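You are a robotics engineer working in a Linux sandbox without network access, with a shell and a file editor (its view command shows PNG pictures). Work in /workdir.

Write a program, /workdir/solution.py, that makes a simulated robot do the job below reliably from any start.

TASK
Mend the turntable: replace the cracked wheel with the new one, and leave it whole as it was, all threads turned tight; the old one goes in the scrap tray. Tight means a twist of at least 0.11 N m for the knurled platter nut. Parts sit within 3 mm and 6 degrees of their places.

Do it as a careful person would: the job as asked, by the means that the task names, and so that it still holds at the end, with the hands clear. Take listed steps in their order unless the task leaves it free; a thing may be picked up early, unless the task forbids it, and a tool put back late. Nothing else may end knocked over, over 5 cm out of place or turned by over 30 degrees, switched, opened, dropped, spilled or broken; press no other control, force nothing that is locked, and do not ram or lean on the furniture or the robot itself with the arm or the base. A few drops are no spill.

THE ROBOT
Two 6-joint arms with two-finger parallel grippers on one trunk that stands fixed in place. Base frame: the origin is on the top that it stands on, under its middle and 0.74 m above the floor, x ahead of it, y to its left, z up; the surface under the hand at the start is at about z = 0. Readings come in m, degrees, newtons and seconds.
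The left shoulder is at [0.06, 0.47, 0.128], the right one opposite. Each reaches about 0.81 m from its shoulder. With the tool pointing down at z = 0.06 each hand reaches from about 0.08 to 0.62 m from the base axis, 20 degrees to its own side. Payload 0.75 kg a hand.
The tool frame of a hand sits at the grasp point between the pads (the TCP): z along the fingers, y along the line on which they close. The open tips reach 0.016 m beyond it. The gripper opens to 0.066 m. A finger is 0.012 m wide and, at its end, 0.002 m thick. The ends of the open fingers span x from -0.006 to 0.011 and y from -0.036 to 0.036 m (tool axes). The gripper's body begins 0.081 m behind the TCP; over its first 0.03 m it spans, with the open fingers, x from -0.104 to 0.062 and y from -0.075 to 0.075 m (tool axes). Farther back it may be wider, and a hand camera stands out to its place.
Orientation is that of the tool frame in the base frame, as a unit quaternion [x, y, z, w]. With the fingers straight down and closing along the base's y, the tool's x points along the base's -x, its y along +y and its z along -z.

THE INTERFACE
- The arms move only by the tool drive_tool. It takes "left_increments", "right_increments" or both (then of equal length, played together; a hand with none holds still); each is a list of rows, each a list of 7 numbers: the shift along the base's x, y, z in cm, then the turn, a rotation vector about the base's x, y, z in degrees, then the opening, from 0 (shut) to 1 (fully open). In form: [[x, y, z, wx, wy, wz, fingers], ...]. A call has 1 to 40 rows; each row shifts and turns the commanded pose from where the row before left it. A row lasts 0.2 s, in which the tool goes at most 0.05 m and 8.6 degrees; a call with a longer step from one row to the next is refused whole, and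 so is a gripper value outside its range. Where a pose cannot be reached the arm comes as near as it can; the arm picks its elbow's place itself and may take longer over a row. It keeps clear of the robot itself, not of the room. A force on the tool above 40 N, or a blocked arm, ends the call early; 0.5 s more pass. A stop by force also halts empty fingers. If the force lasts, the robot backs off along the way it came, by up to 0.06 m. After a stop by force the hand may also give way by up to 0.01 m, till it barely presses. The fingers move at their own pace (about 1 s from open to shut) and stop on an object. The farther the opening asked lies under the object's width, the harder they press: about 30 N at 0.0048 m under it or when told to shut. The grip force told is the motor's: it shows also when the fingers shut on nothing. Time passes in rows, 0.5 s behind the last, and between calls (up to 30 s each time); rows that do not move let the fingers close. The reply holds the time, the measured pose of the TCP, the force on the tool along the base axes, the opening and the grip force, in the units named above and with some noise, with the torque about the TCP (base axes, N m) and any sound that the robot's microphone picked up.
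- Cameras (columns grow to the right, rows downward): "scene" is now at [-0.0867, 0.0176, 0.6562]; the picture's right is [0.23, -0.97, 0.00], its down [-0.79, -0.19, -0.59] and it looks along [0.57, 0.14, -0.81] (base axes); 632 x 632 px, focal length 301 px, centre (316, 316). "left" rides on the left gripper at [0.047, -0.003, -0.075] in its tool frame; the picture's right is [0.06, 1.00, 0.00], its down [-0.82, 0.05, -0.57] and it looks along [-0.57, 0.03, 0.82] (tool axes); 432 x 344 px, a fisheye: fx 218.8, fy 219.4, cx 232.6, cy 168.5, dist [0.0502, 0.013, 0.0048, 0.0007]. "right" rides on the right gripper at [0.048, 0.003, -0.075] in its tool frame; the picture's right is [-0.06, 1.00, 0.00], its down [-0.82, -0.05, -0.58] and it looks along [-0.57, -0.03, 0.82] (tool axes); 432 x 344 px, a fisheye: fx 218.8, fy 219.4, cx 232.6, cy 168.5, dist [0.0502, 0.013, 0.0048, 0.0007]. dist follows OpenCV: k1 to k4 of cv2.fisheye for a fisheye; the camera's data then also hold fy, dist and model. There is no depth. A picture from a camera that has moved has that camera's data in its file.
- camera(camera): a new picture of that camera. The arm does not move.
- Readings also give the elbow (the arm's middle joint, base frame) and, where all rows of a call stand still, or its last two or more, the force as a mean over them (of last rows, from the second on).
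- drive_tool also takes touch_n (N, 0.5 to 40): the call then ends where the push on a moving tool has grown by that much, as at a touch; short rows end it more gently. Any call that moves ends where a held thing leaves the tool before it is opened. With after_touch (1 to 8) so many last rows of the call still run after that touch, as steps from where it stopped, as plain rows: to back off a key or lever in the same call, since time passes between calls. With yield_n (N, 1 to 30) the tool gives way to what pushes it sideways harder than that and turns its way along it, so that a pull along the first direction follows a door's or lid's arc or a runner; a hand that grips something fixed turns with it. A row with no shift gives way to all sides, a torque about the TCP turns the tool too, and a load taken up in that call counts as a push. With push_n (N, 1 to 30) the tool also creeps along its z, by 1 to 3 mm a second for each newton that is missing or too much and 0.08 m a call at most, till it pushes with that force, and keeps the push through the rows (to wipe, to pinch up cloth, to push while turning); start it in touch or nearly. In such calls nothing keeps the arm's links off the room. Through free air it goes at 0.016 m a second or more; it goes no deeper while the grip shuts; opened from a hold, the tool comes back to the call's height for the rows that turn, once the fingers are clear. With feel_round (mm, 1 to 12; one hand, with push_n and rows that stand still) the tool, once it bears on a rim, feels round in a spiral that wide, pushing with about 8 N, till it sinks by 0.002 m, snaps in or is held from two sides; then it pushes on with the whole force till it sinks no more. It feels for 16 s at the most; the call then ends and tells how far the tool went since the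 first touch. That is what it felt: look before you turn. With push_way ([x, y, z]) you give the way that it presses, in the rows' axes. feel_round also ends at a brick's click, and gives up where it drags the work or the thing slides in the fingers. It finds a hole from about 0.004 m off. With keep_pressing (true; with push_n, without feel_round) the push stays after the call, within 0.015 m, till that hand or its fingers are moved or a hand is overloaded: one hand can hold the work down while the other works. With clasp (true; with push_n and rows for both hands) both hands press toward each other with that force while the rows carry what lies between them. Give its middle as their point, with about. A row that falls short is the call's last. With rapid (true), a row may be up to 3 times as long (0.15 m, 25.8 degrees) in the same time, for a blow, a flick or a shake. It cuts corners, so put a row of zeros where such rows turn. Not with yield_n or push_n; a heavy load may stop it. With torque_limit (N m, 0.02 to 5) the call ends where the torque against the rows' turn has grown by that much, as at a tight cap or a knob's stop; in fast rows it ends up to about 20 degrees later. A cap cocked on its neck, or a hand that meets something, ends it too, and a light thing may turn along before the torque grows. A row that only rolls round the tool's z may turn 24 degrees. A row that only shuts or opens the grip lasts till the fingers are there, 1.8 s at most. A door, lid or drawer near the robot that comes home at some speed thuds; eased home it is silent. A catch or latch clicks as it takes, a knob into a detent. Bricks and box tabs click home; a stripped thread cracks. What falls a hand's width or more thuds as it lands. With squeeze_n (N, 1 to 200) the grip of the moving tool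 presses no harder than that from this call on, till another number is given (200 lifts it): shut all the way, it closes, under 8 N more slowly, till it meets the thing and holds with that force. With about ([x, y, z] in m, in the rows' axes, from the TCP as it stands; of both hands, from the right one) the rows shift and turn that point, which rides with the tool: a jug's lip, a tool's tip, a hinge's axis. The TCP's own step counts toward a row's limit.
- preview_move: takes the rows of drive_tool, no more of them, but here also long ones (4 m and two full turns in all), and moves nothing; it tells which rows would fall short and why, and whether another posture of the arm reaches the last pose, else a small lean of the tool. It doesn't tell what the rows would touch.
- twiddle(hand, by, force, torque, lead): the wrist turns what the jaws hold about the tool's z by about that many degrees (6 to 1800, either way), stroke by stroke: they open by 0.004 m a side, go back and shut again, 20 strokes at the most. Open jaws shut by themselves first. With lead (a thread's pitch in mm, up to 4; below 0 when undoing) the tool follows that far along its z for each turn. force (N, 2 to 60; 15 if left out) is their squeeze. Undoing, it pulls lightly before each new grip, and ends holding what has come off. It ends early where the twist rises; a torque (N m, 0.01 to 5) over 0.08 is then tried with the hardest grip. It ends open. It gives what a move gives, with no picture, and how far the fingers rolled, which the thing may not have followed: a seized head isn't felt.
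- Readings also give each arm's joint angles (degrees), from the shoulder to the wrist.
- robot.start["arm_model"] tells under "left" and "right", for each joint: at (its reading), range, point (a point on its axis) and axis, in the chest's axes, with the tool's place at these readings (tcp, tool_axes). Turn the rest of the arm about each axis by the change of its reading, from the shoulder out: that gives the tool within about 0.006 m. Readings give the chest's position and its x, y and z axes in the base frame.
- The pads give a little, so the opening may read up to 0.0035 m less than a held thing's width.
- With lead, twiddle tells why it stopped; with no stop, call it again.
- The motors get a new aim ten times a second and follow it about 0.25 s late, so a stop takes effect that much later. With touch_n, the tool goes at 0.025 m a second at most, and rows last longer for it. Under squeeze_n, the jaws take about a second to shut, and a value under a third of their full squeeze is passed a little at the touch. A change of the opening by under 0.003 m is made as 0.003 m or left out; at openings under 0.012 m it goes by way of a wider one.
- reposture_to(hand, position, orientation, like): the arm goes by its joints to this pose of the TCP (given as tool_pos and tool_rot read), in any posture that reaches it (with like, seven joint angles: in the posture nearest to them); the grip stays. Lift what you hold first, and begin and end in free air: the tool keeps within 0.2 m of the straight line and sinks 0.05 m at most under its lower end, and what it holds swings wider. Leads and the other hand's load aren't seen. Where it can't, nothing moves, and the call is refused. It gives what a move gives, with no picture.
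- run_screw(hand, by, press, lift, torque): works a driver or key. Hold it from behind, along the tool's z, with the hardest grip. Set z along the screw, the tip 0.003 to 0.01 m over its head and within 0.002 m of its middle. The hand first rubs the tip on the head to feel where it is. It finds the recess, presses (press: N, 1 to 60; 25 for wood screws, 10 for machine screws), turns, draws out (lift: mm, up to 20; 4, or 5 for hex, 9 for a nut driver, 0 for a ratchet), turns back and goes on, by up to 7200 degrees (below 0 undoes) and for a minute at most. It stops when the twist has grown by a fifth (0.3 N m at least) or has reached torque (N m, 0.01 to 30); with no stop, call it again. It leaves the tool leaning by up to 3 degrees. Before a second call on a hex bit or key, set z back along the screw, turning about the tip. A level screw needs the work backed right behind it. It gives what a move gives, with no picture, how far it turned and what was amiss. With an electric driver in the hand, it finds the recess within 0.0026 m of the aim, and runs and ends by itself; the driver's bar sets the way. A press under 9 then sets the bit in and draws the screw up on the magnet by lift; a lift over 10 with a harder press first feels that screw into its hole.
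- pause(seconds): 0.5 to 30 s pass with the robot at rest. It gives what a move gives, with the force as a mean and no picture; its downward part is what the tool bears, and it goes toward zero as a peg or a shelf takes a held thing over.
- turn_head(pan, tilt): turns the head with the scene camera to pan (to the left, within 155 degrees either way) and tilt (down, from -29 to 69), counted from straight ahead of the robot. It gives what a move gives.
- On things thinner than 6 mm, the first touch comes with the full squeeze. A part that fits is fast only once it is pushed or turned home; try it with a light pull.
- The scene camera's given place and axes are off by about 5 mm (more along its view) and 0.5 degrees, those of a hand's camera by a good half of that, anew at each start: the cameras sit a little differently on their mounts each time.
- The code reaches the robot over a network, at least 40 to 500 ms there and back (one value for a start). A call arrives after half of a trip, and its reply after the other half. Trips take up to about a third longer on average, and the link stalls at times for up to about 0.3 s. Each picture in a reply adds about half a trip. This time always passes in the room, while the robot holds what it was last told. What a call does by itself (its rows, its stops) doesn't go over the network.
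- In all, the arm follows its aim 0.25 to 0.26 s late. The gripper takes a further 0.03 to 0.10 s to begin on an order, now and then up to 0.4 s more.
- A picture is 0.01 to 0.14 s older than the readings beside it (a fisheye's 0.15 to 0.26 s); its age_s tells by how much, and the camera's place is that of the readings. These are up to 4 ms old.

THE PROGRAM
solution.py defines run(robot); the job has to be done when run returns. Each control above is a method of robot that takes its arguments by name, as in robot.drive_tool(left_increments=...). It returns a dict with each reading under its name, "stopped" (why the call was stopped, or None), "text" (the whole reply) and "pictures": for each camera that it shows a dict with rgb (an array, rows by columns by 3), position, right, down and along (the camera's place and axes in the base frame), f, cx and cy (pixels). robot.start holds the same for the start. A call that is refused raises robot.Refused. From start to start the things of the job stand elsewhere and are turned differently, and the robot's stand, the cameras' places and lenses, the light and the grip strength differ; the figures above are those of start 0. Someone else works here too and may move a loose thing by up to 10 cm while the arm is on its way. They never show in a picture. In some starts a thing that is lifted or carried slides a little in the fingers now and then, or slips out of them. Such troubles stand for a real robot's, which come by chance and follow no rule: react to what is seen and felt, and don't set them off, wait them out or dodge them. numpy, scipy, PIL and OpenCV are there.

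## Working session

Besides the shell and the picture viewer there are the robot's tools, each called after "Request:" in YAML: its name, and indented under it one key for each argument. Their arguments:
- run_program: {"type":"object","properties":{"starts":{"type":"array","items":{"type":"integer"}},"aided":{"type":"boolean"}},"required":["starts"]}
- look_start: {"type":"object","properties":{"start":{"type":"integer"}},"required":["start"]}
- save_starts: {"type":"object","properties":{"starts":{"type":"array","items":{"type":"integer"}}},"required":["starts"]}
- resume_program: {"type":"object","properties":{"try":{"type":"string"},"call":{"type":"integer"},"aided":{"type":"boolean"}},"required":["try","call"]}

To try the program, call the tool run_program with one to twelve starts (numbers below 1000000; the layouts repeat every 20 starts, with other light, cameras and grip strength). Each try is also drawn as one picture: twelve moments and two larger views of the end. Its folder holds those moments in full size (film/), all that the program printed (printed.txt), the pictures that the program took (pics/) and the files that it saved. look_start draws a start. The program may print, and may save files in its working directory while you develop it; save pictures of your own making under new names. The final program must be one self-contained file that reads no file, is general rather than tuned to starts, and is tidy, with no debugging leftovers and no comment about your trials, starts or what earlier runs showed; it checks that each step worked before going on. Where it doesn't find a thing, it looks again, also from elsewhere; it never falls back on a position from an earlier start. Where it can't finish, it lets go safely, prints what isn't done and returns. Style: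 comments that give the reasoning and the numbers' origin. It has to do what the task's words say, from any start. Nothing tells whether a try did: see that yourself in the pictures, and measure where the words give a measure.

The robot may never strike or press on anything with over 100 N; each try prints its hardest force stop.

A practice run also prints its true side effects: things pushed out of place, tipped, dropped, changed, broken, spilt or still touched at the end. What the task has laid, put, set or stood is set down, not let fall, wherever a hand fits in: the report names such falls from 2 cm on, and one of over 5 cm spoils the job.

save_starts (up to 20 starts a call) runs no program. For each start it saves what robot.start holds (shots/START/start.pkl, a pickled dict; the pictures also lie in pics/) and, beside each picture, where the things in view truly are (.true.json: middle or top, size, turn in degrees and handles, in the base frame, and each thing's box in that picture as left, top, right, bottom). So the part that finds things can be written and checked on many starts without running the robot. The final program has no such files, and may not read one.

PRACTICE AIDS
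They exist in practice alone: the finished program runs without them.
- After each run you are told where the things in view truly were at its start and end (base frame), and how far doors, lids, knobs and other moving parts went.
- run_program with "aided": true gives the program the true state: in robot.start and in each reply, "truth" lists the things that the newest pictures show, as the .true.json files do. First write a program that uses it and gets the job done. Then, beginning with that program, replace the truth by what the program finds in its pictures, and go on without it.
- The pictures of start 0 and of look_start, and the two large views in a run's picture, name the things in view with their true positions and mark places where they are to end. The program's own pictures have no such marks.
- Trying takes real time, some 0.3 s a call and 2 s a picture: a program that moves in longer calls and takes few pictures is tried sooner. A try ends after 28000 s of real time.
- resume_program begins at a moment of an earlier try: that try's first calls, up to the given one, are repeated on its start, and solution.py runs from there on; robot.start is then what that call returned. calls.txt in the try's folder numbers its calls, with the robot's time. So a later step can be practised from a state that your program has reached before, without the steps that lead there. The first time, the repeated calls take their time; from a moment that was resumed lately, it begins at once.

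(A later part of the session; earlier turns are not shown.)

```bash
        return spot - (hand.tool if near else hand.stance(spot + TIPS * UP, yaw))[:3, :3] @ hand.hold[:3, 3]

    def let_go(self, hand):
        part = hand.held
        hand.relax()
        hand.open(part.width + ROOM)
        hand.held = None
        hand.rise(part.height - part.tips + 0.015)

    def set_down(self, hand, spot, yaw=None):
        part = hand.held
        self.withdraw(self.other(hand))
        if yaw is None:
            yaw = self.bench.best_yaw(hand, part, self.grip_point(part, spot, 0))
        aim = self.over(hand, spot, yaw)
        self.travel(hand, aim + 0.010 * UP, yaw)
        if not hand.press(aim - 0.015 * UP):
            raise Trouble(f"nothing takes the {part.name}'s weight")
        self.bench.loose[part] = at_height(place(hand.tool, hand.hold[:3, 3]), spot[2])
        self.let_go(hand)

    def park(self, part, near):
        """Set a part down out of the way, where the left hand finds it again."""
        self.fetch(self.left, part)
        self.set_down(self.left, self.bench.free_spot(part, [self.left], near))

    def proud(self):
        """How far the part in the left hand stands above its seat."""
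        return place(self.left.tool, self.left.hold[:3, 3])[2] - self.left.held.seat[2]

    def slide_on(self):
        """Line the left hand's part up with its pin, and lower it till something stops it."""
        hand, part = self.left, self.left.held
        yaw = self.seat_yaw(part)

        def aim(above):
            return self.over(hand, self.bench.seat(part) + above * UP, yaw)

        def look():
            self.see_held(hand, hand.look() if part is PLATTER else self.see_case(hand))

        self.withdraw(self.right)
        for _ in range(5):
            self.travel(hand, aim(part.depth + 0.015), yaw)
            look()
            if norm((aim(0) - hand.position)[:2]) < 0.002:
                break
        hand.creep(aim(part.depth + 0.005), within=0.0008)
        look()
        hand.creep(aim(part.depth + 0.001), within=0.0005)
        hand.press(aim(-0.008))
        look()

    # ---- the steps

    def prepare(self):
        """Find the things, and each camera's place on its hand."""
        # The head first looks a little to the left, where the arms leave most in view.
        for pan, tilt in ((10, 56), (35, 50), (-20, 50)):
            self.robot.turn_head(pan=pan, tilt=tilt)
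            picture = self.overview()
            case = find_case(picture)
            if case is not None:
                break
        else:
            raise Trouble("the turntable is not in sight")
        self.bench = Bench(picture, case)
        for spot in self.scene_hints(picture, NEW_WHEEL)[:1]:
            self.bench.loose[NEW_WHEEL] = spot
        for hand in self.hands:
            hand.anchor()
            hand.calibrate()

    def unscrew(self):
        """Turn the nut anticlockwise stroke by stroke, till a light pull lifts it off."""
        hand, yaw = self.left, self.seat_yaw(NUT)
        self.travel(hand, self.bench.seat(NUT) + 0.075 * UP, yaw)
        self.see_case(hand)
        spot = self.reach_round(hand, NUT, yaw)
        for stroke in range(14):
            hand.roll_to(-STROKE)
            self.grip(hand, NUT, spot)
            hand.roll_to(STROKE)
            spot = spot + 2 * STROKE / 360 * PITCH * UP
            hand.hold = inverse(hand.tool) @ pose(spot)
            if stroke >= 6 and hand.pull(5):  # the thread is 6 turns long
                return self.lifted(hand)
            hand.open(NUT.width + 0.010)
            hand.held = None
        raise Trouble("the nut does not come off")

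    def remove_nut(self):
        if NUT in self.bench.seated:
            self.unscrew()
        self.park(NUT, (self.bench.seat(NUT) + self.left.shoulder + [0.25, 0, 0]) / 2)

    def remove_platter(self):
        self.park(PLATTER, self.left.shoulder + [0.28, 0.0, 0.0])

    def brace_pose(self, back, up):
        """A pose of the right hand with its fingertips near the place where it holds the case down."""
        hand, case = self.right, self.bench.case
        side = np.clip(wrap(heading(hand.shoulder - self.bench.seat(CAP)) - heading(case[:3, 0])), -12, 40)
        tip = place(case, PIN + DECK_Z * UP + 0.115 * toward(side))
        yaw = hand.azimuth(tip)
        lean = max(33.0, hand.lean_for(tip + 0.01 * UP))
        return tip - hand.stance(tip, yaw, lean)[:3, :3] @ [0.008, 0, TIPS] - back * toward(yaw) + up * UP, yaw, lean

    def pull_cap_braced(self):
        """Pull the cap with up to 28 N, more than the case's weight holds: the right hand presses it down."""
        left, right, middle = self.left, self.right, self.bench.case[:3, 3]
        self.withdraw(left)
        yaw = right.azimuth(middle)
        self.travel(right, middle - 0.13 * toward(yaw) + 0.19 * UP, yaw)
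        self.see_case(right)
        right.go(self.brace_pose(0.07, 0.06))
        right.open(0)
        # The left hand's slim side, with the camera, faces the right hand.
        self.grip(left, CAP, self.reach_round(left, CAP, right.azimuth(self.bench.seat(CAP))))
        right.go(self.brace_pose(0.02, 0.05), self.brace_pose(0.0, 0.03), self.brace_pose(0.0, 0.008), speed=0.08)
        if not right.press(self.brace_pose(0.0, -0.015)[0]):
            raise Trouble("the right hand does not meet the deck")
        right.bear_down(22)
        freed = left.pull(28)
        if freed:
            self.bench.forget(CAP)
        right.relax()
        right.go(self.brace_pose(0.0, 0.03), self.brace_pose(0.02, 0.05), self.brace_pose(0.07, 0.07), speed=0.08)
        self.withdraw(right)
        if not freed:
            raise Trouble("the cap does not come off")

    def remove_cap(self):
        hand = self.left
        if CAP in self.bench.seated:
            self.grip(hand, CAP, self.reach_round(hand, CAP, self.seat_yaw(CAP)))
            if not hand.pull(10):  # the case begins to tip at about 18 N
                self.let_go(hand)
                self.pull_cap_braced()
            self.lifted(hand)
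        self.park(CAP, place(self.bench.case, [-0.085, 0.05, 0.0]))

    def scrap_wheel(self):
        bench = self.bench
        hand = self.hand_for(self.locate_tray(), self.left)
        self.fetch(hand, OLD_WHEEL)
        self.withdraw(self.other(hand))
        # The fingers open along the tray's length.
        yaw = min(heading(bench.tray[:3, 1]) + np.array([0, 180]),
                  key=lambda yaw: abs(wrap(yaw - hand.azimuth(bench.tray[:3, 3]))))
        self.travel(hand, bench.tray[:3, 3] + 0.09 * UP, yaw)
        self.see_tray(hand)
        self.set_down(hand, at_height(bench.tray[:3, 3], TRAY_FLOOR_Z), yaw)
        spot = self.see_part(hand, OLD_WHEEL, bench.spot(OLD_WHEEL))
        if spot is None or beyond_box(spot, bench.tray, TRAY_HALF) > -OLD_WHEEL.radius:
            raise Trouble("the cracked wheel is not in the tray")

    def fit_wheel(self):
        self.fetch(self.left, NEW_WHEEL)
        self.slide_on()
        if self.proud() > 0.002:
            raise Trouble("the new wheel does not go down its pin")
        self.bench.seated.append(NEW_WHEEL)
        self.let_go(self.left)

    def fit_cap(self):
        hand = self.left
        self.fetch(hand, CAP)
        self.slide_on()
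        self.bench.seated.append(CAP)
        hand.bear_down(27)
        self.see_held(hand, self.see_case(hand))
        self.let_go(hand)
        self.see_case(hand)

    def fit_platter(self):
        hand = self.left
        spot = self.bench.seat(PLATTER) + (PLATTER.depth + 0.015) * UP
        for _ in range(2):
            self.travel(hand, self.grip_point(PLATTER, spot, self.seat_yaw(PLATTER)), self.seat_yaw(PLATTER))
            self.see_case(hand)
        shift = hand.shift.copy()
        self.fetch(hand, PLATTER)
        hand.shift = shift
        self.slide_on()
        if self.proud() > 0.003:
            raise Trouble("the platter does not go down its spindle")
        self.bench.seated.append(PLATTER)
        self.let_go(hand)

    def place_nut(self):
        self.fetch(self.left, NUT)
        self.slide_on()

    def steps(self):
        return [self.prepare, self.remove_nut, self.remove_platter, self.remove_cap, self.scrap_wheel,
                self.fit_wheel, self.fit_cap, self.fit_platter, self.place_nut]

    def recover(self):
        """After a trouble: let go of what is fast on the case, note what was lost, draw back and look again."""
        for hand in self.hands:
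            hand.relax()
            part = hand.held
            if part is not None and (part in self.bench.seated or hand.width < part.width - 0.005):
                hand.held = None
            if hand.held is None:
                hand.open(min(hand.width + ROOM, FULL_OPENING))
        for hand in (self.right, self.left):
            self.withdraw(hand)
            hand.anchor()
        picture = self.overview()
        if self.bench is not None:
            case = find_case(picture, self.bench.case)
            self.bench.case = self.bench.case if case is None else case
E
cat > src/z_debug.py <<'E'


import pickle, base64, traceback, os
np.set_printoptions(precision=2, suppress=True, linewidth=220)
PARTS = {p.name: p for p in (NUT, PLATTER, CAP, OLD_WHEEL, NEW_WHEEL)}
TRACE = open('trace.txt', 'w')
def note(*a):
    print(*a, file=TRACE, flush=True)
class Proxy:
    def __init__(s, robot, n):
        s.robot, s.n, s.start, s.Refused, s.job, s.truth, s.last = robot, n, robot.start, robot.Refused, None, {}, robot.start
    def __getattr__(s, name):
        def f(**kw):
            r = getattr(s.robot, name)(**kw); s.n += 1
            who = [x.name for x in traceback.extract_stack()[:-1] if x.name not in ('play', 'call', 'drive', 'run', 'w', '<module>', '_run_code', 'see', 'look')][-3:]
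            if name == 'camera':
                note(f"{s.n:4d} cam {kw['camera']} {'/'.join(who)}")
                for t in r.get('truth', []):
                    if 'centre' in t:
                        v = (tuple(t['centre']), t.get('yaw'), t.get('tilt'))
                        if s.truth.get(t['name']) != v: note('        TRUTH', t['name'], *v)
                        s.truth[t['name']] = v
                return r
            if 'time' not in r:
                note(f'{s.n:4d}', name, r['text']); return r
            s.last = r
            k = 'right' if 'right_increments' in kw or kw.get('hand') == 'right' else 'left'
            ex = [l[:250] for l in r['text'].split('\n') if l and not l.startswith(('left', 'right', 'chest', 'head', 'time'))]
            o = {a: b for a, b in kw.items() if 'increments' not in a and name != 'reposture_to'}
            note(f"{s.n:4d} {r['time']:6.1f} {k[0].upper()} {'/'.join(who)} n={len(kw.get(k + '_increments', []))} p={np.array(r[k+'_tool_pos'])*1000} F={r[k+'_force']} Tz={r[k+'_torque'][2]} w={r[k+'_grip_width']*1000:.1f} q6={r[k+'_joint angles'][6]}", o or '', r['stopped'] or '', ex or '')
            return r
        return f
def wrap_method(cls, name, after):
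    f = getattr(cls, name)
    def w(self, *a, **k):
        r = f(self, *a, **k); after(self, r, *a, **k); return r
    setattr(cls, name, w)
_fit = fit_outlines
FITS = []
def fit_outlines(views, camera, spread, reaches, pivot=(0, 0, 0)):
    r = _fit(views, camera, spread, reaches, pivot)
    note('        fit', r.points, round(r.share, 2), 'moved', (inverse(r.camera) @ np.r_[pivot, 1] - inverse(camera) @ np.r_[pivot, 1])[:3] * 1000, turn_vector(r.camera[:3, :3] @ camera[:3, :3].T))
    p, o = views[-1]; sc = 2
    im = cv2.resize(np.clip(p.rgb[:, :, ::-1], 0, 255).astype(np.uint8), None, fx=sc, fy=sc, interpolation=cv2.INTER_CUBIC)
    for ol in o(r.camera[:3, 3]):
        for u in (p.pixels(ol.points, r.camera) + .5) * sc - .5:
            if np.abs(u).max() < 5000: cv2.circle(im, (int(round(u[0])), int(round(u[1]))), 1, (255, 0, 255), -1)
        for u in (find_edges(p, r.camera, ol, 2)[1] + .5) * sc - .5: cv2.circle(im, (int(round(u[0])), int(round(u[1]))), 1, (0, 255, 0), -1)
    FITS.append(1); cv2.imwrite(f'fit_{PROXY[0].n:04d}_{len(FITS):03d}.jpg', im, [cv2.IMWRITE_JPEG_QUALITY, 80])
    return r
PROXY = []
LOOKS = {}
wrap_method(Hand, 'look', lambda h, r: LOOKS.__setitem__(PROXY[0].n, dict(side=h.side, camera=r.camera.copy(), mount=h.mount, gains=h.gains, width=h.width, angles=h.angles, hold=h.hold, held=h.held and h.held.name, case=PROXY[0].job.bench.case.copy(), seated=[p.name for p in PROXY[0].job.bench.seated])))
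wrap_method(Hand, 'creep', lambda h, r, p, *a, **k: note('        creep miss', (p - h.position) * 1000))
wrap_method(Hand, 'press', lambda h, r, *a, **k: note('        press', r, 'at', h.position * 1000, 'goal', h.tool_at(h.goal)[:3, 3] * 1000))
wrap_method(Hand, 'pull', lambda h, r, *a, **k: note('        pull', r, 'at', h.position * 1000, 'goal', h.tool_at(h.goal)[:3, 3] * 1000))
wrap_method(Bench, 'free_spot', lambda b, r, p, *a: note('        free_spot', p.name, r * 1000))
def _sc(j, r, h):
    t = inverse(j.bench.case) @ h.tool
    note('        case', j.bench.case[:2, 3] * 1000, round(heading(j.bench.case[:3, 0]), 1), 'tool in case', t[:3, 3] * 1000, 'tilt', np.degrees(t[:2, 2]), 'offs', h.offsets, 'shift', h.shift * 1000)
wrap_method(Job, 'see_case', _sc)
wrap_method(Job, 'see_part', lambda j, r, h, p, s: note('        part', p.name, *(() if r is None else (r * 1000, 'in tool', place(inverse(h.tool), r) * 1000, 'dz', round(h.shift[2] * 1000, 1)))))
wrap_method(Job, 'see_held', lambda j, r, h, p: note('        held', h.held.name, h.hold[:3, 3] * 1000, 'tilt', np.degrees(h.hold[:2, 2]), 'off seat', (place(inverse(j.bench.case) @ h.tool, h.hold[:3, 3]) - h.held.seat) * 1000))
def dump(job, i):
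    d = dict(i=i, n=job.robot.n, job={k: v for k, v in job.__dict__.items() if k not in ('robot', 'left', 'right', 'hands', 'bench')}, start={k: v for k, v in job.robot.start.items() if k not in ('pictures', 'truth')})
    d['start'].update({k: v for k, v in job.robot.last.items() if k not in ('pictures', 'truth')})
    for h in job.hands:
        d[h.side] = {k: (v.name if k == 'held' and v else v) for k, v in h.__dict__.items() if k not in ('robot', 'chain', 'reply')}
    if job.bench:
        b = d['bench'] = dict(job.bench.__dict__); b['seated'] = [p.name for p in b['seated']]; b['loose'] = {p.name: v for p, v in b['loose'].items()}
        for k in ('bare', 'tall'): b[k] = np.minimum(b[k] * 1000, 255).astype(np.uint8)
    pickle.dump(d, open(f'state_{i}.pkl', 'wb'))
def run(robot):
    import zlib
    d = pickle.loads(zlib.decompress(base64.b64decode(STATE))) if STATE else None
    P = Proxy(robot, d['n'] if d else 0); PROXY.append(P)
    if d: P.start = d['start']
    job = P.job = Job(P)
    if d:
        job.__dict__.update(d['job'])
        for h in job.hands:
            h.__dict__.update(d[h.side]); h.held = PARTS.get(h.held)
        b = job.bench = Bench.__new__(Bench); b.__dict__.update(d['bench'])
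        b.seated = [PARTS[p] for p in b.seated]; b.loose = {PARTS[p]: v for p, v in b.loose.items()}; b.bare = b.bare / 1000; b.tall = b.tall / 1000
    try:
        for i, step in enumerate(job.steps()):
            if d and i < d['i']: continue
            dump(job, i)
            if i >= LAST: break
            note('=====', i, step.__name__, 'call', P.n)
            for attempt in range(TRIES):
                try:
                    if attempt: job.recover()
                    step(); break
                except Trouble as e:
                    note('TROUBLE', e, [x.name for x in traceback.extract_tb(e.__traceback__) if x.name != 'w'][1:]); print('trouble', i, P.n, str(e)[:90])
                    if attempt == TRIES - 1: raise
        else: dump(job, i + 1)
        extra(job)
        print('END', P.n)
    except Exception as e:
        note(traceback.format_exc()); print('FAILED', repr(e)[:200])
        try:
            P.camera(camera='left'); P.camera(camera='scene')
        except Exception: pass
    pickle.dump(LOOKS, open('looks.pkl', 'wb'))
def extra(job): pass
TRIES = 3
E
cat dev/fake.py | head -60
```

```text
# kinematic stand-in for the robot: catches plain bugs before a real try
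exec(open('/workdir/dev/load.py').read())
class Fake:
    class Refused(Exception): pass
    def __init__(s,i):
        s.start=pickle.load(open(f'/workdir/shots/{i}/start.pkl','rb')); s.r=dict(s.start); s.t=0
        s.ch={h:Chain(s.start['arm_model'][h],np.array(s.start['chest position'])) for h in('left','right')}
    def drive_tool(s,left_increments=None,right_increments=None,**kw):
        h='left' if left_increments else 'right'; rows=left_increments or right_increments
        T=pose(s.r[h+'_tool_pos'],Rotation.from_quat(s.r[h+'_tool_rot']).as_matrix()); q=np.array(s.r[h+'_joint angles'])[Chain.JOINTS]
        for r in rows:
            assert norm(np.array(r[:3]))<=5 and norm(np.array(r[3:6]))<=24.01
            T=pose(T[:3,3]+np.array(r[:3])/100,turn(r[3:6])@T[:3,:3]); q=s.ch[h].solve(T,q); s.t+=.2
        s.t+=.8; s.r=dict(s.r); s.r.update({h+'_tool_pos':T[:3,3],h+'_tool_rot':Rotation.from_matrix(T[:3,:3]).as_quat(),h+'_joint angles':np.insert(q,2,0),h+'_grip_width':r[6]*.066,'time':s.t})
        return s.r
    def camera(s,camera): return dict(pictures=s.start['pictures'])
    def turn_head(s,**k): return s.r
if __name__=='__main__':
    ims=[]
    for i in range(20):
        R=Fake(i); j=Job(R); Hand.calibrate=lambda s:None
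        j.prepare(); j.plan()
        j.travel(j.left,j.spot(NUT)+0.075*UP,j.seat_yaw(NUT))
        w=j.loose.get('new wheel'); h=j.right
        print(i,j.platter_spot,j.nut_spot,w,round(wrap(j.best_yaw(h,NEW_WHEEL,w+.018*UP)-h.azimuth(w))),h.lean_for(w+.018*UP),(j.left.position-j.spot(NUT))*1000,round(R.t))
        p=j.overview(); im=np.clip(p.from_above(grid(WORK_LOW,WORK_HIGH,0,MAP_STEP))[0][:,:,::-1],0,255).astype(np.uint8).copy(); im[j.tall==0,0]=255
        for s,r in((j.platter_spot,17),(j.nut_spot,2)):
            c=((s[:2]-WORK_LOW)/MAP_STEP).astype(int); cv2.circle(im,(int(c[1]),int(c[0])),r,(0,255,0),1)
        ims.append(np.ascontiguousarray(im[::-1,::-1]))
    mont(ims,'pics/m.png',5,1.3)
```

```bash
cd /workdir && ls && wc -l src/*.py dev/*.py
```

```text
dev
pics
runs
shots
solution.py
src
src_v1
start0
    82 src/a_head.py
   223 src/b_vision.py
   203 src/c_things.py
   360 src/d_arm.py
   124 src/e_bench.py
   448 src/f_job.py
   108 src/z_debug.py
    92 dev/ba.py
    59 dev/ba2.py
    51 dev/ba3.py
    48 dev/base.py
    40 dev/brace.py
    18 dev/brace2.py
     9 dev/build.py
    30 dev/fake.py
    69 dev/fing.py
    13 dev/kin.py
    16 dev/lay.py
    15 dev/load.py
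    20 dev/looks.py
    18 dev/mont.py
    15 dev/t1.py
    53 dev/vis.py
    35 dev/x_aim.py
    18 dev/x_self.py
  2167 total
```

```bash
cd /workdir && cat src/a_head.py src/b_vision.py
```

```text
"""Mend the turntable: change its cracked drive wheel for the new one.

The service sheet stacks the parts as wheel, yellow cap, platter, knurled nut. The left hand takes
them off and puts them back. The right hand holds the case down while the cap is pulled, and passes
the wheels to and from the places that the left cannot reach.

The arms' readings are off by millimetres and degrees, so each grasp and fit is aimed by the hand's
own camera: outlines of known size are fitted to the edges in the picture.

Lengths are in metres, angles in degrees, and a pose is a 4 x 4 matrix.
"""
from collections import namedtuple
from copy import deepcopy
from dataclasses import dataclass

import cv2
import numpy as np
from scipy import ndimage
from scipy.optimize import nnls
from scipy.spatial.transform import Rotation

MM = 0.001
UP = np.array([0.0, 0.0, 1.0])


class Trouble(Exception):
    """A step did not work out."""


# ---------------------------------------------------------------------------------------- geometry

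def norm(v):
    return np.linalg.norm(v, axis=-1)


def unit(v):
    return v / (norm(v)[..., None] + 1e-12)


def wrap(angle):
    return (angle + 180) % 360 - 180


def heading(v):
    return np.degrees(np.arctan2(v[1], v[0]))


def toward(angle):
    return np.array([np.cos(np.radians(angle)), np.sin(np.radians(angle)), 0.0])


def at_height(point, z):
    return np.array([point[0], point[1], z])


def turn(vector):
    return Rotation.from_rotvec(vector, degrees=True).as_matrix()


def turn_vector(matrix):
    return Rotation.from_matrix(matrix).as_rotvec(degrees=True)


def pose(position=(0, 0, 0), axes=np.eye(3)):
    matrix = np.eye(4)
    matrix[:3, :3], matrix[:3, 3] = axes, position
    return matrix


def inverse(matrix):
    return np.linalg.inv(matrix)


def place(matrix, points):
    """Points of a frame, in the frame that its pose is given in."""
    return np.asarray(points) @ matrix[:3, :3].T + matrix[:3, 3]


def pointing(yaw, pitch=0.0):
    """Tool axes with the fingers down, then swung out by pitch toward the heading yaw."""
    return turn(yaw * UP) @ turn([0, 180 - pitch, 0])


# ------------------------------------------------------------------------------ pictures and edges

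# Each camera's gains are set so that the bare table has this colour. The colour tests below hold
# for pictures balanced in that way.
TABLE_COLOUR = np.array([190.0, 167.0, 132.0])


def ratios(colour):
    """Green as the brightness, red over green, blue over green."""
    green = colour[..., 1] + 1.0
    return green, colour[..., 0] / green, colour[..., 2] / green


def is_red(colour):
    _, red, _ = ratios(colour)
    return (red > 1.4) & (colour[..., 0] > 45)


def is_pale(colour):
    green, red, blue = ratios(colour)
    return (green > 80) & (red < 1.25) & (blue > 0.66)


def is_table(colour):
    green, red, blue = ratios(colour)
    return (green > 105) & (green < 215) & (abs(red - 1.135) < 0.065) & (abs(blue - 0.785) < 0.065)


def is_dark(colour):
    return colour.max(-1) < 70


def is_dim(colour):
    """The black tyre from afar, where it blurs with the brass and the table beside it."""
    return colour[..., 1] < 108


def is_mat(colour):
    green, red, blue = ratios(colour)
    return (green > 22) & (green < 105) & (red < 1.2) & (blue > 0.8)


def is_gold(colour):
    """Brass, or the cap's yellow."""
    green, red, blue = ratios(colour)
    return (green > 40) & (blue < 0.58) & (red > 0.95) & (red < 1.7)


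def is_brown(colour):
    green, red, blue = ratios(colour)
    return (green > 25) & (green < 115) & (red > 1.22) & (red < 1.9) & (blue > 0.58)


def is_grey(colour):
    green, red, blue = ratios(colour)
    return (green > 65) & (red < 1.12) & (blue > 0.87)


def is_not(test):
    return lambda colour: ~test(colour)


# Tests for an edge take the colours just inside and just outside it. Those that compare the two
# hold in shadows too.

def between(inner, outer=None):
    outer = outer or is_not(inner)
    return lambda inside, outside: inner(inside) & outer(outside)


def is_darker(inside, outside):
    return (inside[..., 1] < 0.7 * outside[..., 1]) & (inside[..., 1] < 110)


def is_bluer(inside, outside):
    """Steel against the cream deck: blue over green is about 0.95 against 0.83."""
    return (ratios(inside)[2] > ratios(outside)[2] + 0.05) & is_pale(outside) & (inside[..., 1] > 50)


class Picture:
    """A colour-balanced picture, with its lens and the pose of its camera."""

    def __init__(self, data, gains=1.0):
        self.rgb = (data["rgb"] * gains).astype(np.float32)
        self.focal = np.array([data["f"], data.get("fy", data["f"])])
        self.centre = np.array([data["cx"], data["cy"]])
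        self.fisheye = data.get("dist")
        axes = np.array([data["right"], data["down"], data["along"]], float).T
        self.camera = pose(data["position"], Rotation.from_matrix(axes).as_matrix())
        self.clear = np.ones(self.rgb.shape[:2], np.float32)  # 0 where the view is covered

    def bulge(self, angle):
        return 1 + sum(k * angle ** (2 * i + 2) for i, k in enumerate(self.fisheye))

    def pixels(self, points, camera):
        """Where points show to a camera whose pose is given in the points' frame."""
        seen = (points - camera[:3, 3]) @ camera[:3, :3]
        if self.fisheye is None:
            return seen[..., :2] / np.maximum(seen[..., 2:], MM) * self.focal + self.centre
        angle = np.minimum(np.arctan2(norm(seen[..., :2]), seen[..., 2]), 1.6)
        return unit(seen[..., :2]) * (angle * self.bulge(angle))[..., None] * self.focal + self.centre

    def cover(self, pixels):
        """Mark a polygon as hiding what lies behind it."""
        border = [np.round(pixels).astype(np.int32)]
        cv2.fillPoly(self.clear, border, 0)
        cv2.polylines(self.clear, border, True, 0, 3)

    def sample(self, pixels, image=None):
        image = self.rgb if image is None else image
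        return cv2.remap(image, pixels.astype(np.float32), None, cv2.INTER_LINEAR)

    def from_above(self, points):
        """The colours at a grid of points of the base frame, and which of them are in view."""
        pixels = self.pixels(points, self.camera)
        return self.sample(pixels), self.sample(pixels, self.clear) > 0.99


def grid(low, high, z, step):
    x, y = np.meshgrid(np.arange(low[0], high[0], step), np.arange(low[1], high[1], step), indexing="ij")
    return np.stack([x, y, np.full_like(x, z)], -1)


def colour_gains(picture):
    """Gains that balance a picture in which most of the work area's bright part is bare table."""
    colours, seen = picture.from_above(grid((0.1, -0.55), (0.55, 0.6), 0.0, 0.005))
    colours = colours[seen]
    bright = colours[:, 1] > 0.6 * np.percentile(colours[:, 1], 80)
    return TABLE_COLOUR / np.median(colours[bright], axis=0)


# Points on an edge, with the edge's direction, the way out of the thing, and the edge's test.
Outline = namedtuple("Outline", "points along outward test")


def line(start, end, outward, count, test):
    points = np.linspace(start, end, count)
    along = np.tile(unit(points[-1] - points[0]), (count, 1))
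    return Outline(points, along, np.tile(outward, (count, 1)), test)


def rim(centre, radius, test, eye=None, foot=None):
    """A level circle; or, with eye and foot, the outline of a cylinder that reaches down to foot.

    A cylinder shows its top's edge on the far side and its foot's edge on the near side.
    """
    angles = np.linspace(0, 2 * np.pi, int(np.clip(radius / 0.3 / MM, 36, 120)), endpoint=False)
    outward = np.stack([np.cos(angles), np.sin(angles), 0 * angles], -1)
    points = np.asarray(centre) + radius * outward
    if foot is not None:
        points[np.sum(outward * (eye - points), axis=1) > 0, 2] = foot
    return Outline(points, np.cross(UP, outward), outward, test)


def find_edges(picture, camera, outline, reach):
    """Search up to reach pixels across an outline for the sharpest change between its colours.

    Returns the points that were found, their pixels, the edge's normals there, and how many points
    were in view.
    """
    expected = picture.pixels(outline.points, camera)
    along = unit(picture.pixels(outline.points + 0.1 * MM * outline.along, camera) - expected)
    normal = along[:, ::-1] * [1, -1]
    outward = picture.pixels(outline.points + 0.1 * MM * outline.outward, camera) - expected
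    normal *= np.sign(np.sum(normal * outward, axis=1))[:, None]

    # Half-pixel steps; the colours are judged 2 pixels to either side, clear of the edge's blur.
    side = 4
    steps = np.arange(-2 * reach - side, 2 * reach + side + 1) / 2
    across = expected[:, None] + steps[None, :, None] * normal[:, None]
    colours = np.mean([picture.sample(across + k * along[:, None]) for k in (-1, 0, 1)], axis=0)
    clear = picture.sample(across, picture.clear) > 0.99
    slope = norm(ndimage.gaussian_filter1d(colours, 1.4, axis=1, order=1))
    before, here, after = (slope[:, side + k:len(steps) - side + k] for k in (-1, 0, 1))
    score = here * ((here >= before) & (here >= after) & clear[:, :-2 * side] & clear[:, 2 * side:]
                    & outline.test(colours[:, :-2 * side], colours[:, 2 * side:]))
    best = np.arange(len(expected)), score.argmax(axis=1)
    peak = 0.5 * (before - after)[best] / np.minimum((before - 2 * here + after)[best], -1e-6)
    pixels = expected + (steps[best[1] + side] + peak / 2)[:, None] * normal
    found = score[best] > 4  # grain stays under 2 grey levels a step
    return outline.points[found], pixels[found], normal[found], int(clear[:, len(steps) // 2].sum())


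# The camera's pose in the thing's frame; how many points lie on edges; their share of those in view.
Fit = namedtuple("Fit", "camera points share")


def fit_outlines(views, camera, spread, reaches, pivot=(0, 0, 0)):
    """Shift and turn a thing until its outlines lie on the edges in one or more pictures.

    views: pairs of a picture and a function that gives the outlines for the eye's position.
    camera: the first guess of the camera's pose in the thing's frame.
    spread: how far off that guess may be, in shifts along and turns about the axes at the pivot.
    reaches: the narrowing widths of the search, in pixels.
    """
    spread = np.asarray(spread, float)

    def moved(x):
        axes = turn(x[3:] * spread[3:])
        return pose(pivot - axes @ pivot + x[:3] * spread[:3], axes) @ camera

    def misses(x):
        guess = moved(x)
        return np.concatenate([np.sum((picture.pixels(points, guess) - pixels) * normals, axis=1)
                               for picture, points, pixels, normals in edges])

    x = np.zeros(6)
    for reach in reaches:
        edges, in_view, guess = [], 0, moved(x)
        for picture, outlines in views:
            *found, counts = zip(*(find_edges(picture, guess, o, reach) for o in outlines(guess[:3, 3])))
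            edges.append((picture, *map(np.concatenate, found)))
            in_view += sum(counts)
        for scale in (reach / 2, reach / 4, reach / 6):
            miss = misses(x)
            slopes = np.stack([(misses(x + step) - miss) / 1e-3 for step in 1e-3 * np.eye(6)], -1)
            # Cauchy weights drop stray edges. Neighbours err alike, so each counts as if good to 0.6 px.
            weighted = slopes.T / (max(scale, 0.6) ** 2 * (1 + (miss / scale) ** 2))
            x = x - np.linalg.solve(weighted @ slopes + np.eye(6), weighted @ miss + x)
    good = int(np.sum(abs(misses(x)) < 0.8))
    return Fit(moved(x), good, good / max(in_view, 1))
```

```bash
cd /workdir && cat src/c_things.py
```

```text
# -------------------------------------------------------------------------------------- the things

# The turntable's sizes are measured from close pictures of it. The case's frame has its origin on
# the table under the case's middle, and x toward the tone arm.
CASE_HALF = np.array([0.130, 0.100])
DECK_HALF = np.array([0.122, 0.0917])
DECK_Z = 0.058
TONE_ARM_X, TONE_ARM_Z = 0.089, 0.091  # where the tone arm's strip of the deck begins, and its top
SPINDLE_TIP_Z = 0.114
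SPINDLE, PIN = np.array([-0.0264, 0.0001, 0.0]), np.array([-0.0635, -0.0467, 0.0])
MOTOR, MOTOR_RADIUS = np.array([-0.0720, -0.0258, DECK_Z]), 0.00885  # the black ring round its shaft
COLLAR, COLLAR_RADIUS = np.array([-0.0269, 0.0003, 0.0791]), 0.0089  # the step on which the platter rests
MAT_RADIUS, MAT_Z, HUB_RADIUS = 0.0815, 0.024, 0.019  # in the platter's frame
TRAY_HALF, TRAY_FLOOR_Z, TRAY_RIM_Z = np.array([0.060, 0.045]), 0.004, 0.022


@dataclass(eq=False)
class Part:
    """One of the round parts. Its frame has its origin under its middle."""

    name: str
    radius: float
    height: float
    seat: np.ndarray  # its place in the case's frame
    depth: float  # how far it slides down its pin to get there
    width: float  # what the fingers span on it
    tips: float  # how far above its underside the fingertips take it
    bands: list  # rings of colour seen from above: inner radius, outer radius and test
    outlines: object  # gives its edges for a position of the eye


def on_axis(z):
    return np.array([0.0, 0.0, z])


def nut_outlines(eye):
    # Rounded edges pull each outline in a little from the part's full size.
    return [rim(on_axis(0.0138), 0.0113, between(is_gold), eye, 0.0)]


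def cap_outlines(eye):
    return [rim(on_axis(0.0087), 0.00675, between(is_gold), eye, 0.0)]


def platter_outlines(eye):
    return [rim(on_axis(MAT_Z), MAT_RADIUS, between(is_mat, is_pale)),
            rim(on_axis(0.043), HUB_RADIUS, between(is_pale, is_mat), eye, MAT_Z - MM)]


def wheel_outlines(is_disc):
    def disc_edge(inside, outside):
        return is_disc(inside) & is_darker(outside, inside)

    return lambda eye: [rim(on_axis(0.0068), 0.020, is_darker, eye, 0.0002), rim(on_axis(0.0071), 0.0157, disc_edge)]


NUT = Part("nut", 0.012, 0.014, SPINDLE + on_axis(0.1056), 0.0085, 0.024, 0.003,
           [(0, 0.009, is_gold), (0.017, 0.022, is_not(is_gold))], nut_outlines)
PLATTER = Part("platter", 0.086, 0.043, SPINDLE + on_axis(0.062), 0.052, 0.038, 0.029,
               [(0.035, 0.070, is_mat), (0, 0.018, is_not(is_dark)), (0.095, 0.11, is_not(is_mat))],
               platter_outlines)
CAP = Part("cap", 0.007, 0.010, PIN + on_axis(0.069), 0.009, 0.014, 0.0025,
           [(0, 0.005, is_gold), (0.011, 0.015, is_not(is_gold))], cap_outlines)
OLD_WHEEL = Part("cracked wheel", 0.020, 0.008, PIN + on_axis(0.061), 0.017, 0.040, 0.002,
                 [(0.008, 0.013, is_grey), (0.0165, 0.0195, is_dim), (0.025, 0.03, is_not(is_brown))],
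                 wheel_outlines(is_not(is_gold)))
NEW_WHEEL = Part("new wheel", 0.020, 0.008, OLD_WHEEL.seat, 0.017, 0.040, 0.002,
                 [(0.004, 0.012, is_gold), (0.0165, 0.0195, is_dim), (0.025, 0.03, is_pale)],
                 wheel_outlines(is_gold))


def rectangle(half, z, test):
    """A level rectangle's sides, short of its rounded corners, with a point every 3 mm."""
    outlines = []
    for k, outward in enumerate(([1, 0, 0], [0, 1, 0], [-1, 0, 0], [0, -1, 0])):
        middle, reach = np.array(outward) * half[k % 2] + on_axis(z), half[1 - k % 2] - 0.012
        along = reach * np.cross(UP, outward)
        outlines.append(line(middle - along, middle + along, outward, int(2 * reach / 0.003), test))
    return outlines


def deck_outlines(eye):
    return rectangle(DECK_HALF, DECK_Z, between(is_pale, is_red))


def case_outlines(top):
    """The deck's edge, the seated part on top if there is one, and what shows with the platter off."""
    def outlines(eye):
        found = deck_outlines(eye)
        if top is not None:
            found += [o._replace(points=o.points + top.seat) for o in top.outlines(eye - top.seat)]
        if top is not PLATTER:
            found += [rim(MOTOR, MOTOR_RADIUS, between(is_dark, is_pale)), rim(COLLAR, COLLAR_RADIUS, is_bluer)]
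        return found

    return outlines


def tray_outlines(eye):
    return rectangle(TRAY_HALF, TRAY_RIM_Z, between(is_red))


# ------------------------------------------------------------------------------ finding the things

WORK_LOW, WORK_HIGH = np.array([-0.05, -0.60]), np.array([0.70, 0.75])  # a little beyond the arms' reach


def mean_under(kernel, values, seen):
    """The mean of the values in view under a kernel; it counts less if over half is out of view."""
    kernel = kernel.astype(np.float32) / kernel.sum()
    total, share = (cv2.filter2D(v.astype(np.float32), -1, kernel, borderType=cv2.BORDER_CONSTANT)
                    for v in (values * seen, seen))
    return total / np.maximum(share, 0.5)


def find_case(picture, before=None):
    """The case's pose from a picture of the scene, or None.

    The red rim looks the same turned half round: the pose before tells which end is which, or else
    the platter does.
    """
    step = 0.003
    points = grid(WORK_LOW, WORK_HIGH, DECK_Z, step)
    colours, seen = picture.from_above(points)
    redness = np.clip(ratios(colours)[1] - 1.2, 0, 0.4) * (colours[..., 0] > 45)
    patch = grid((-55 * step,) * 2, (55.5 * step,) * 2, 0.0, step)
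    best, case = 0.0, None
    for yaw in range(0, 180, 3):
        beyond = (abs(patch @ turn(yaw * UP))[..., :2] - DECK_HALF).max(-1)
        score = (mean_under((beyond > 0) & (beyond < 0.008), redness, seen)
                 - mean_under((beyond > -0.016) & (beyond < -0.004), redness, seen))
        if score.max() > best:
            best = score.max()
            case = pose(at_height(points.reshape(-1, 3)[score.argmax()], 0), turn(yaw * UP))
    if best < 0.1:  # a rim that is all in view scores about 0.3
        return None
    ends = [case, case @ pose(axes=turn(180 * UP))]
    if before is None:
        mat = rim(PLATTER.seat + on_axis(MAT_Z), 0.065, None).points[None]
        case = max(ends, key=lambda end: is_mat(picture.from_above(place(end, mat))[0]).sum())
    else:
        case = max(ends, key=lambda end: end[:3, 0] @ before[:3, 0])
    fit = fit_outlines([(picture, deck_outlines)], inverse(case) @ picture.camera,
                       (0.01, 0.01, 1e-5, 0.01, 0.01, 3), (4, 2))
    return upright(picture.camera @ inverse(fit.camera)) if fit.points >= 60 else None


def upright(thing):
    return pose(at_height(thing[:3, 3], 0), turn(heading(thing[:3, 0]) * UP))


def beyond_box(points, thing, half):
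    """How far points lie outside a thing's rectangular footprint; below 0 inside."""
    over = abs(place(inverse(thing), points)[..., :2]) - half
    return norm(np.maximum(over, 0)) + np.minimum(over.max(-1), 0)


def behind_case(points, eye, case):
    """Which of the points the case hides from an eye."""
    hidden = np.zeros(points.shape[:-1], bool)
    for z in (0.0, 0.03, 0.06, 0.09):
        on_way = points + (eye - points) * np.maximum(z - points[..., 2:], 0) / (eye[2] - points[..., 2:])
        hidden |= beyond_box(on_way, case, CASE_HALF - (0.02 if z > DECK_Z + 0.01 else 0)) < 0.008
    return hidden


def find_tray(picture, case):
    """The tray's pose: a red patch of its size that is not part of the case. Or None."""
    step = 0.002
    points = grid(WORK_LOW, WORK_HIGH, TRAY_RIM_Z, step)
    colours, seen = picture.from_above(points)
    red = is_red(colours) & (ratios(colours)[1] > 1.8) & seen & ~behind_case(points, picture.camera[:3, 3], case)
    labels, count = ndimage.label(ndimage.binary_opening(red, iterations=2))
    for label in range(1, count + 1):
        patch = points[labels == label][:, :2].astype(np.float32)
        middle, sides, yaw = cv2.minAreaRect(patch)
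        # The near wall shows below the rim and adds up to 2 cm.
        if len(patch) * step ** 2 > 0.005 and np.all(abs(np.sort(sides)[::-1] - 2 * TRAY_HALF - 0.005) < 0.022):
            return pose(at_height(middle, 0), turn((yaw + 90 * (sides[1] > sides[0])) * UP))
    return None


def candidates(picture, part, z, low, high, step):
    """Places at height z where a part seems to stand, each with its score from 0.45 to 1."""
    points = grid(low, high, z + min(part.height * 0.7, MAT_Z), step)
    colours, seen = picture.from_above(points)
    size = int(np.ceil(max(outer for _, outer, _ in part.bands) / step))
    radii = norm(grid((-size,) * 2, (size + 1,) * 2, 0, 1)) * step
    score = np.min([mean_under((radii >= inner) & (radii <= outer), test(colours), seen)
                    for inner, outer, test in part.bands], axis=0)
    labels, count = ndimage.label(score > 0.45)
    patches = (labels == label for label in range(1, count + 1))
    return [(at_height(np.average(points[patch], 0, score[patch] - 0.45), z), score[patch].max())
            for patch in patches]


def fit_part(picture, part, guess, spread, reaches=(6, 4, 2, 2)):
    """A part's pose, fitted from a guess in the frame of the picture's camera pose. Or None."""
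    fit = fit_outlines([(picture, part.outlines)], inverse(guess) @ picture.camera, spread, reaches,
                       on_axis(part.height / 2))
    return picture.camera @ inverse(fit.camera) if fit.share > 0.55 and fit.points >= 14 else None
```

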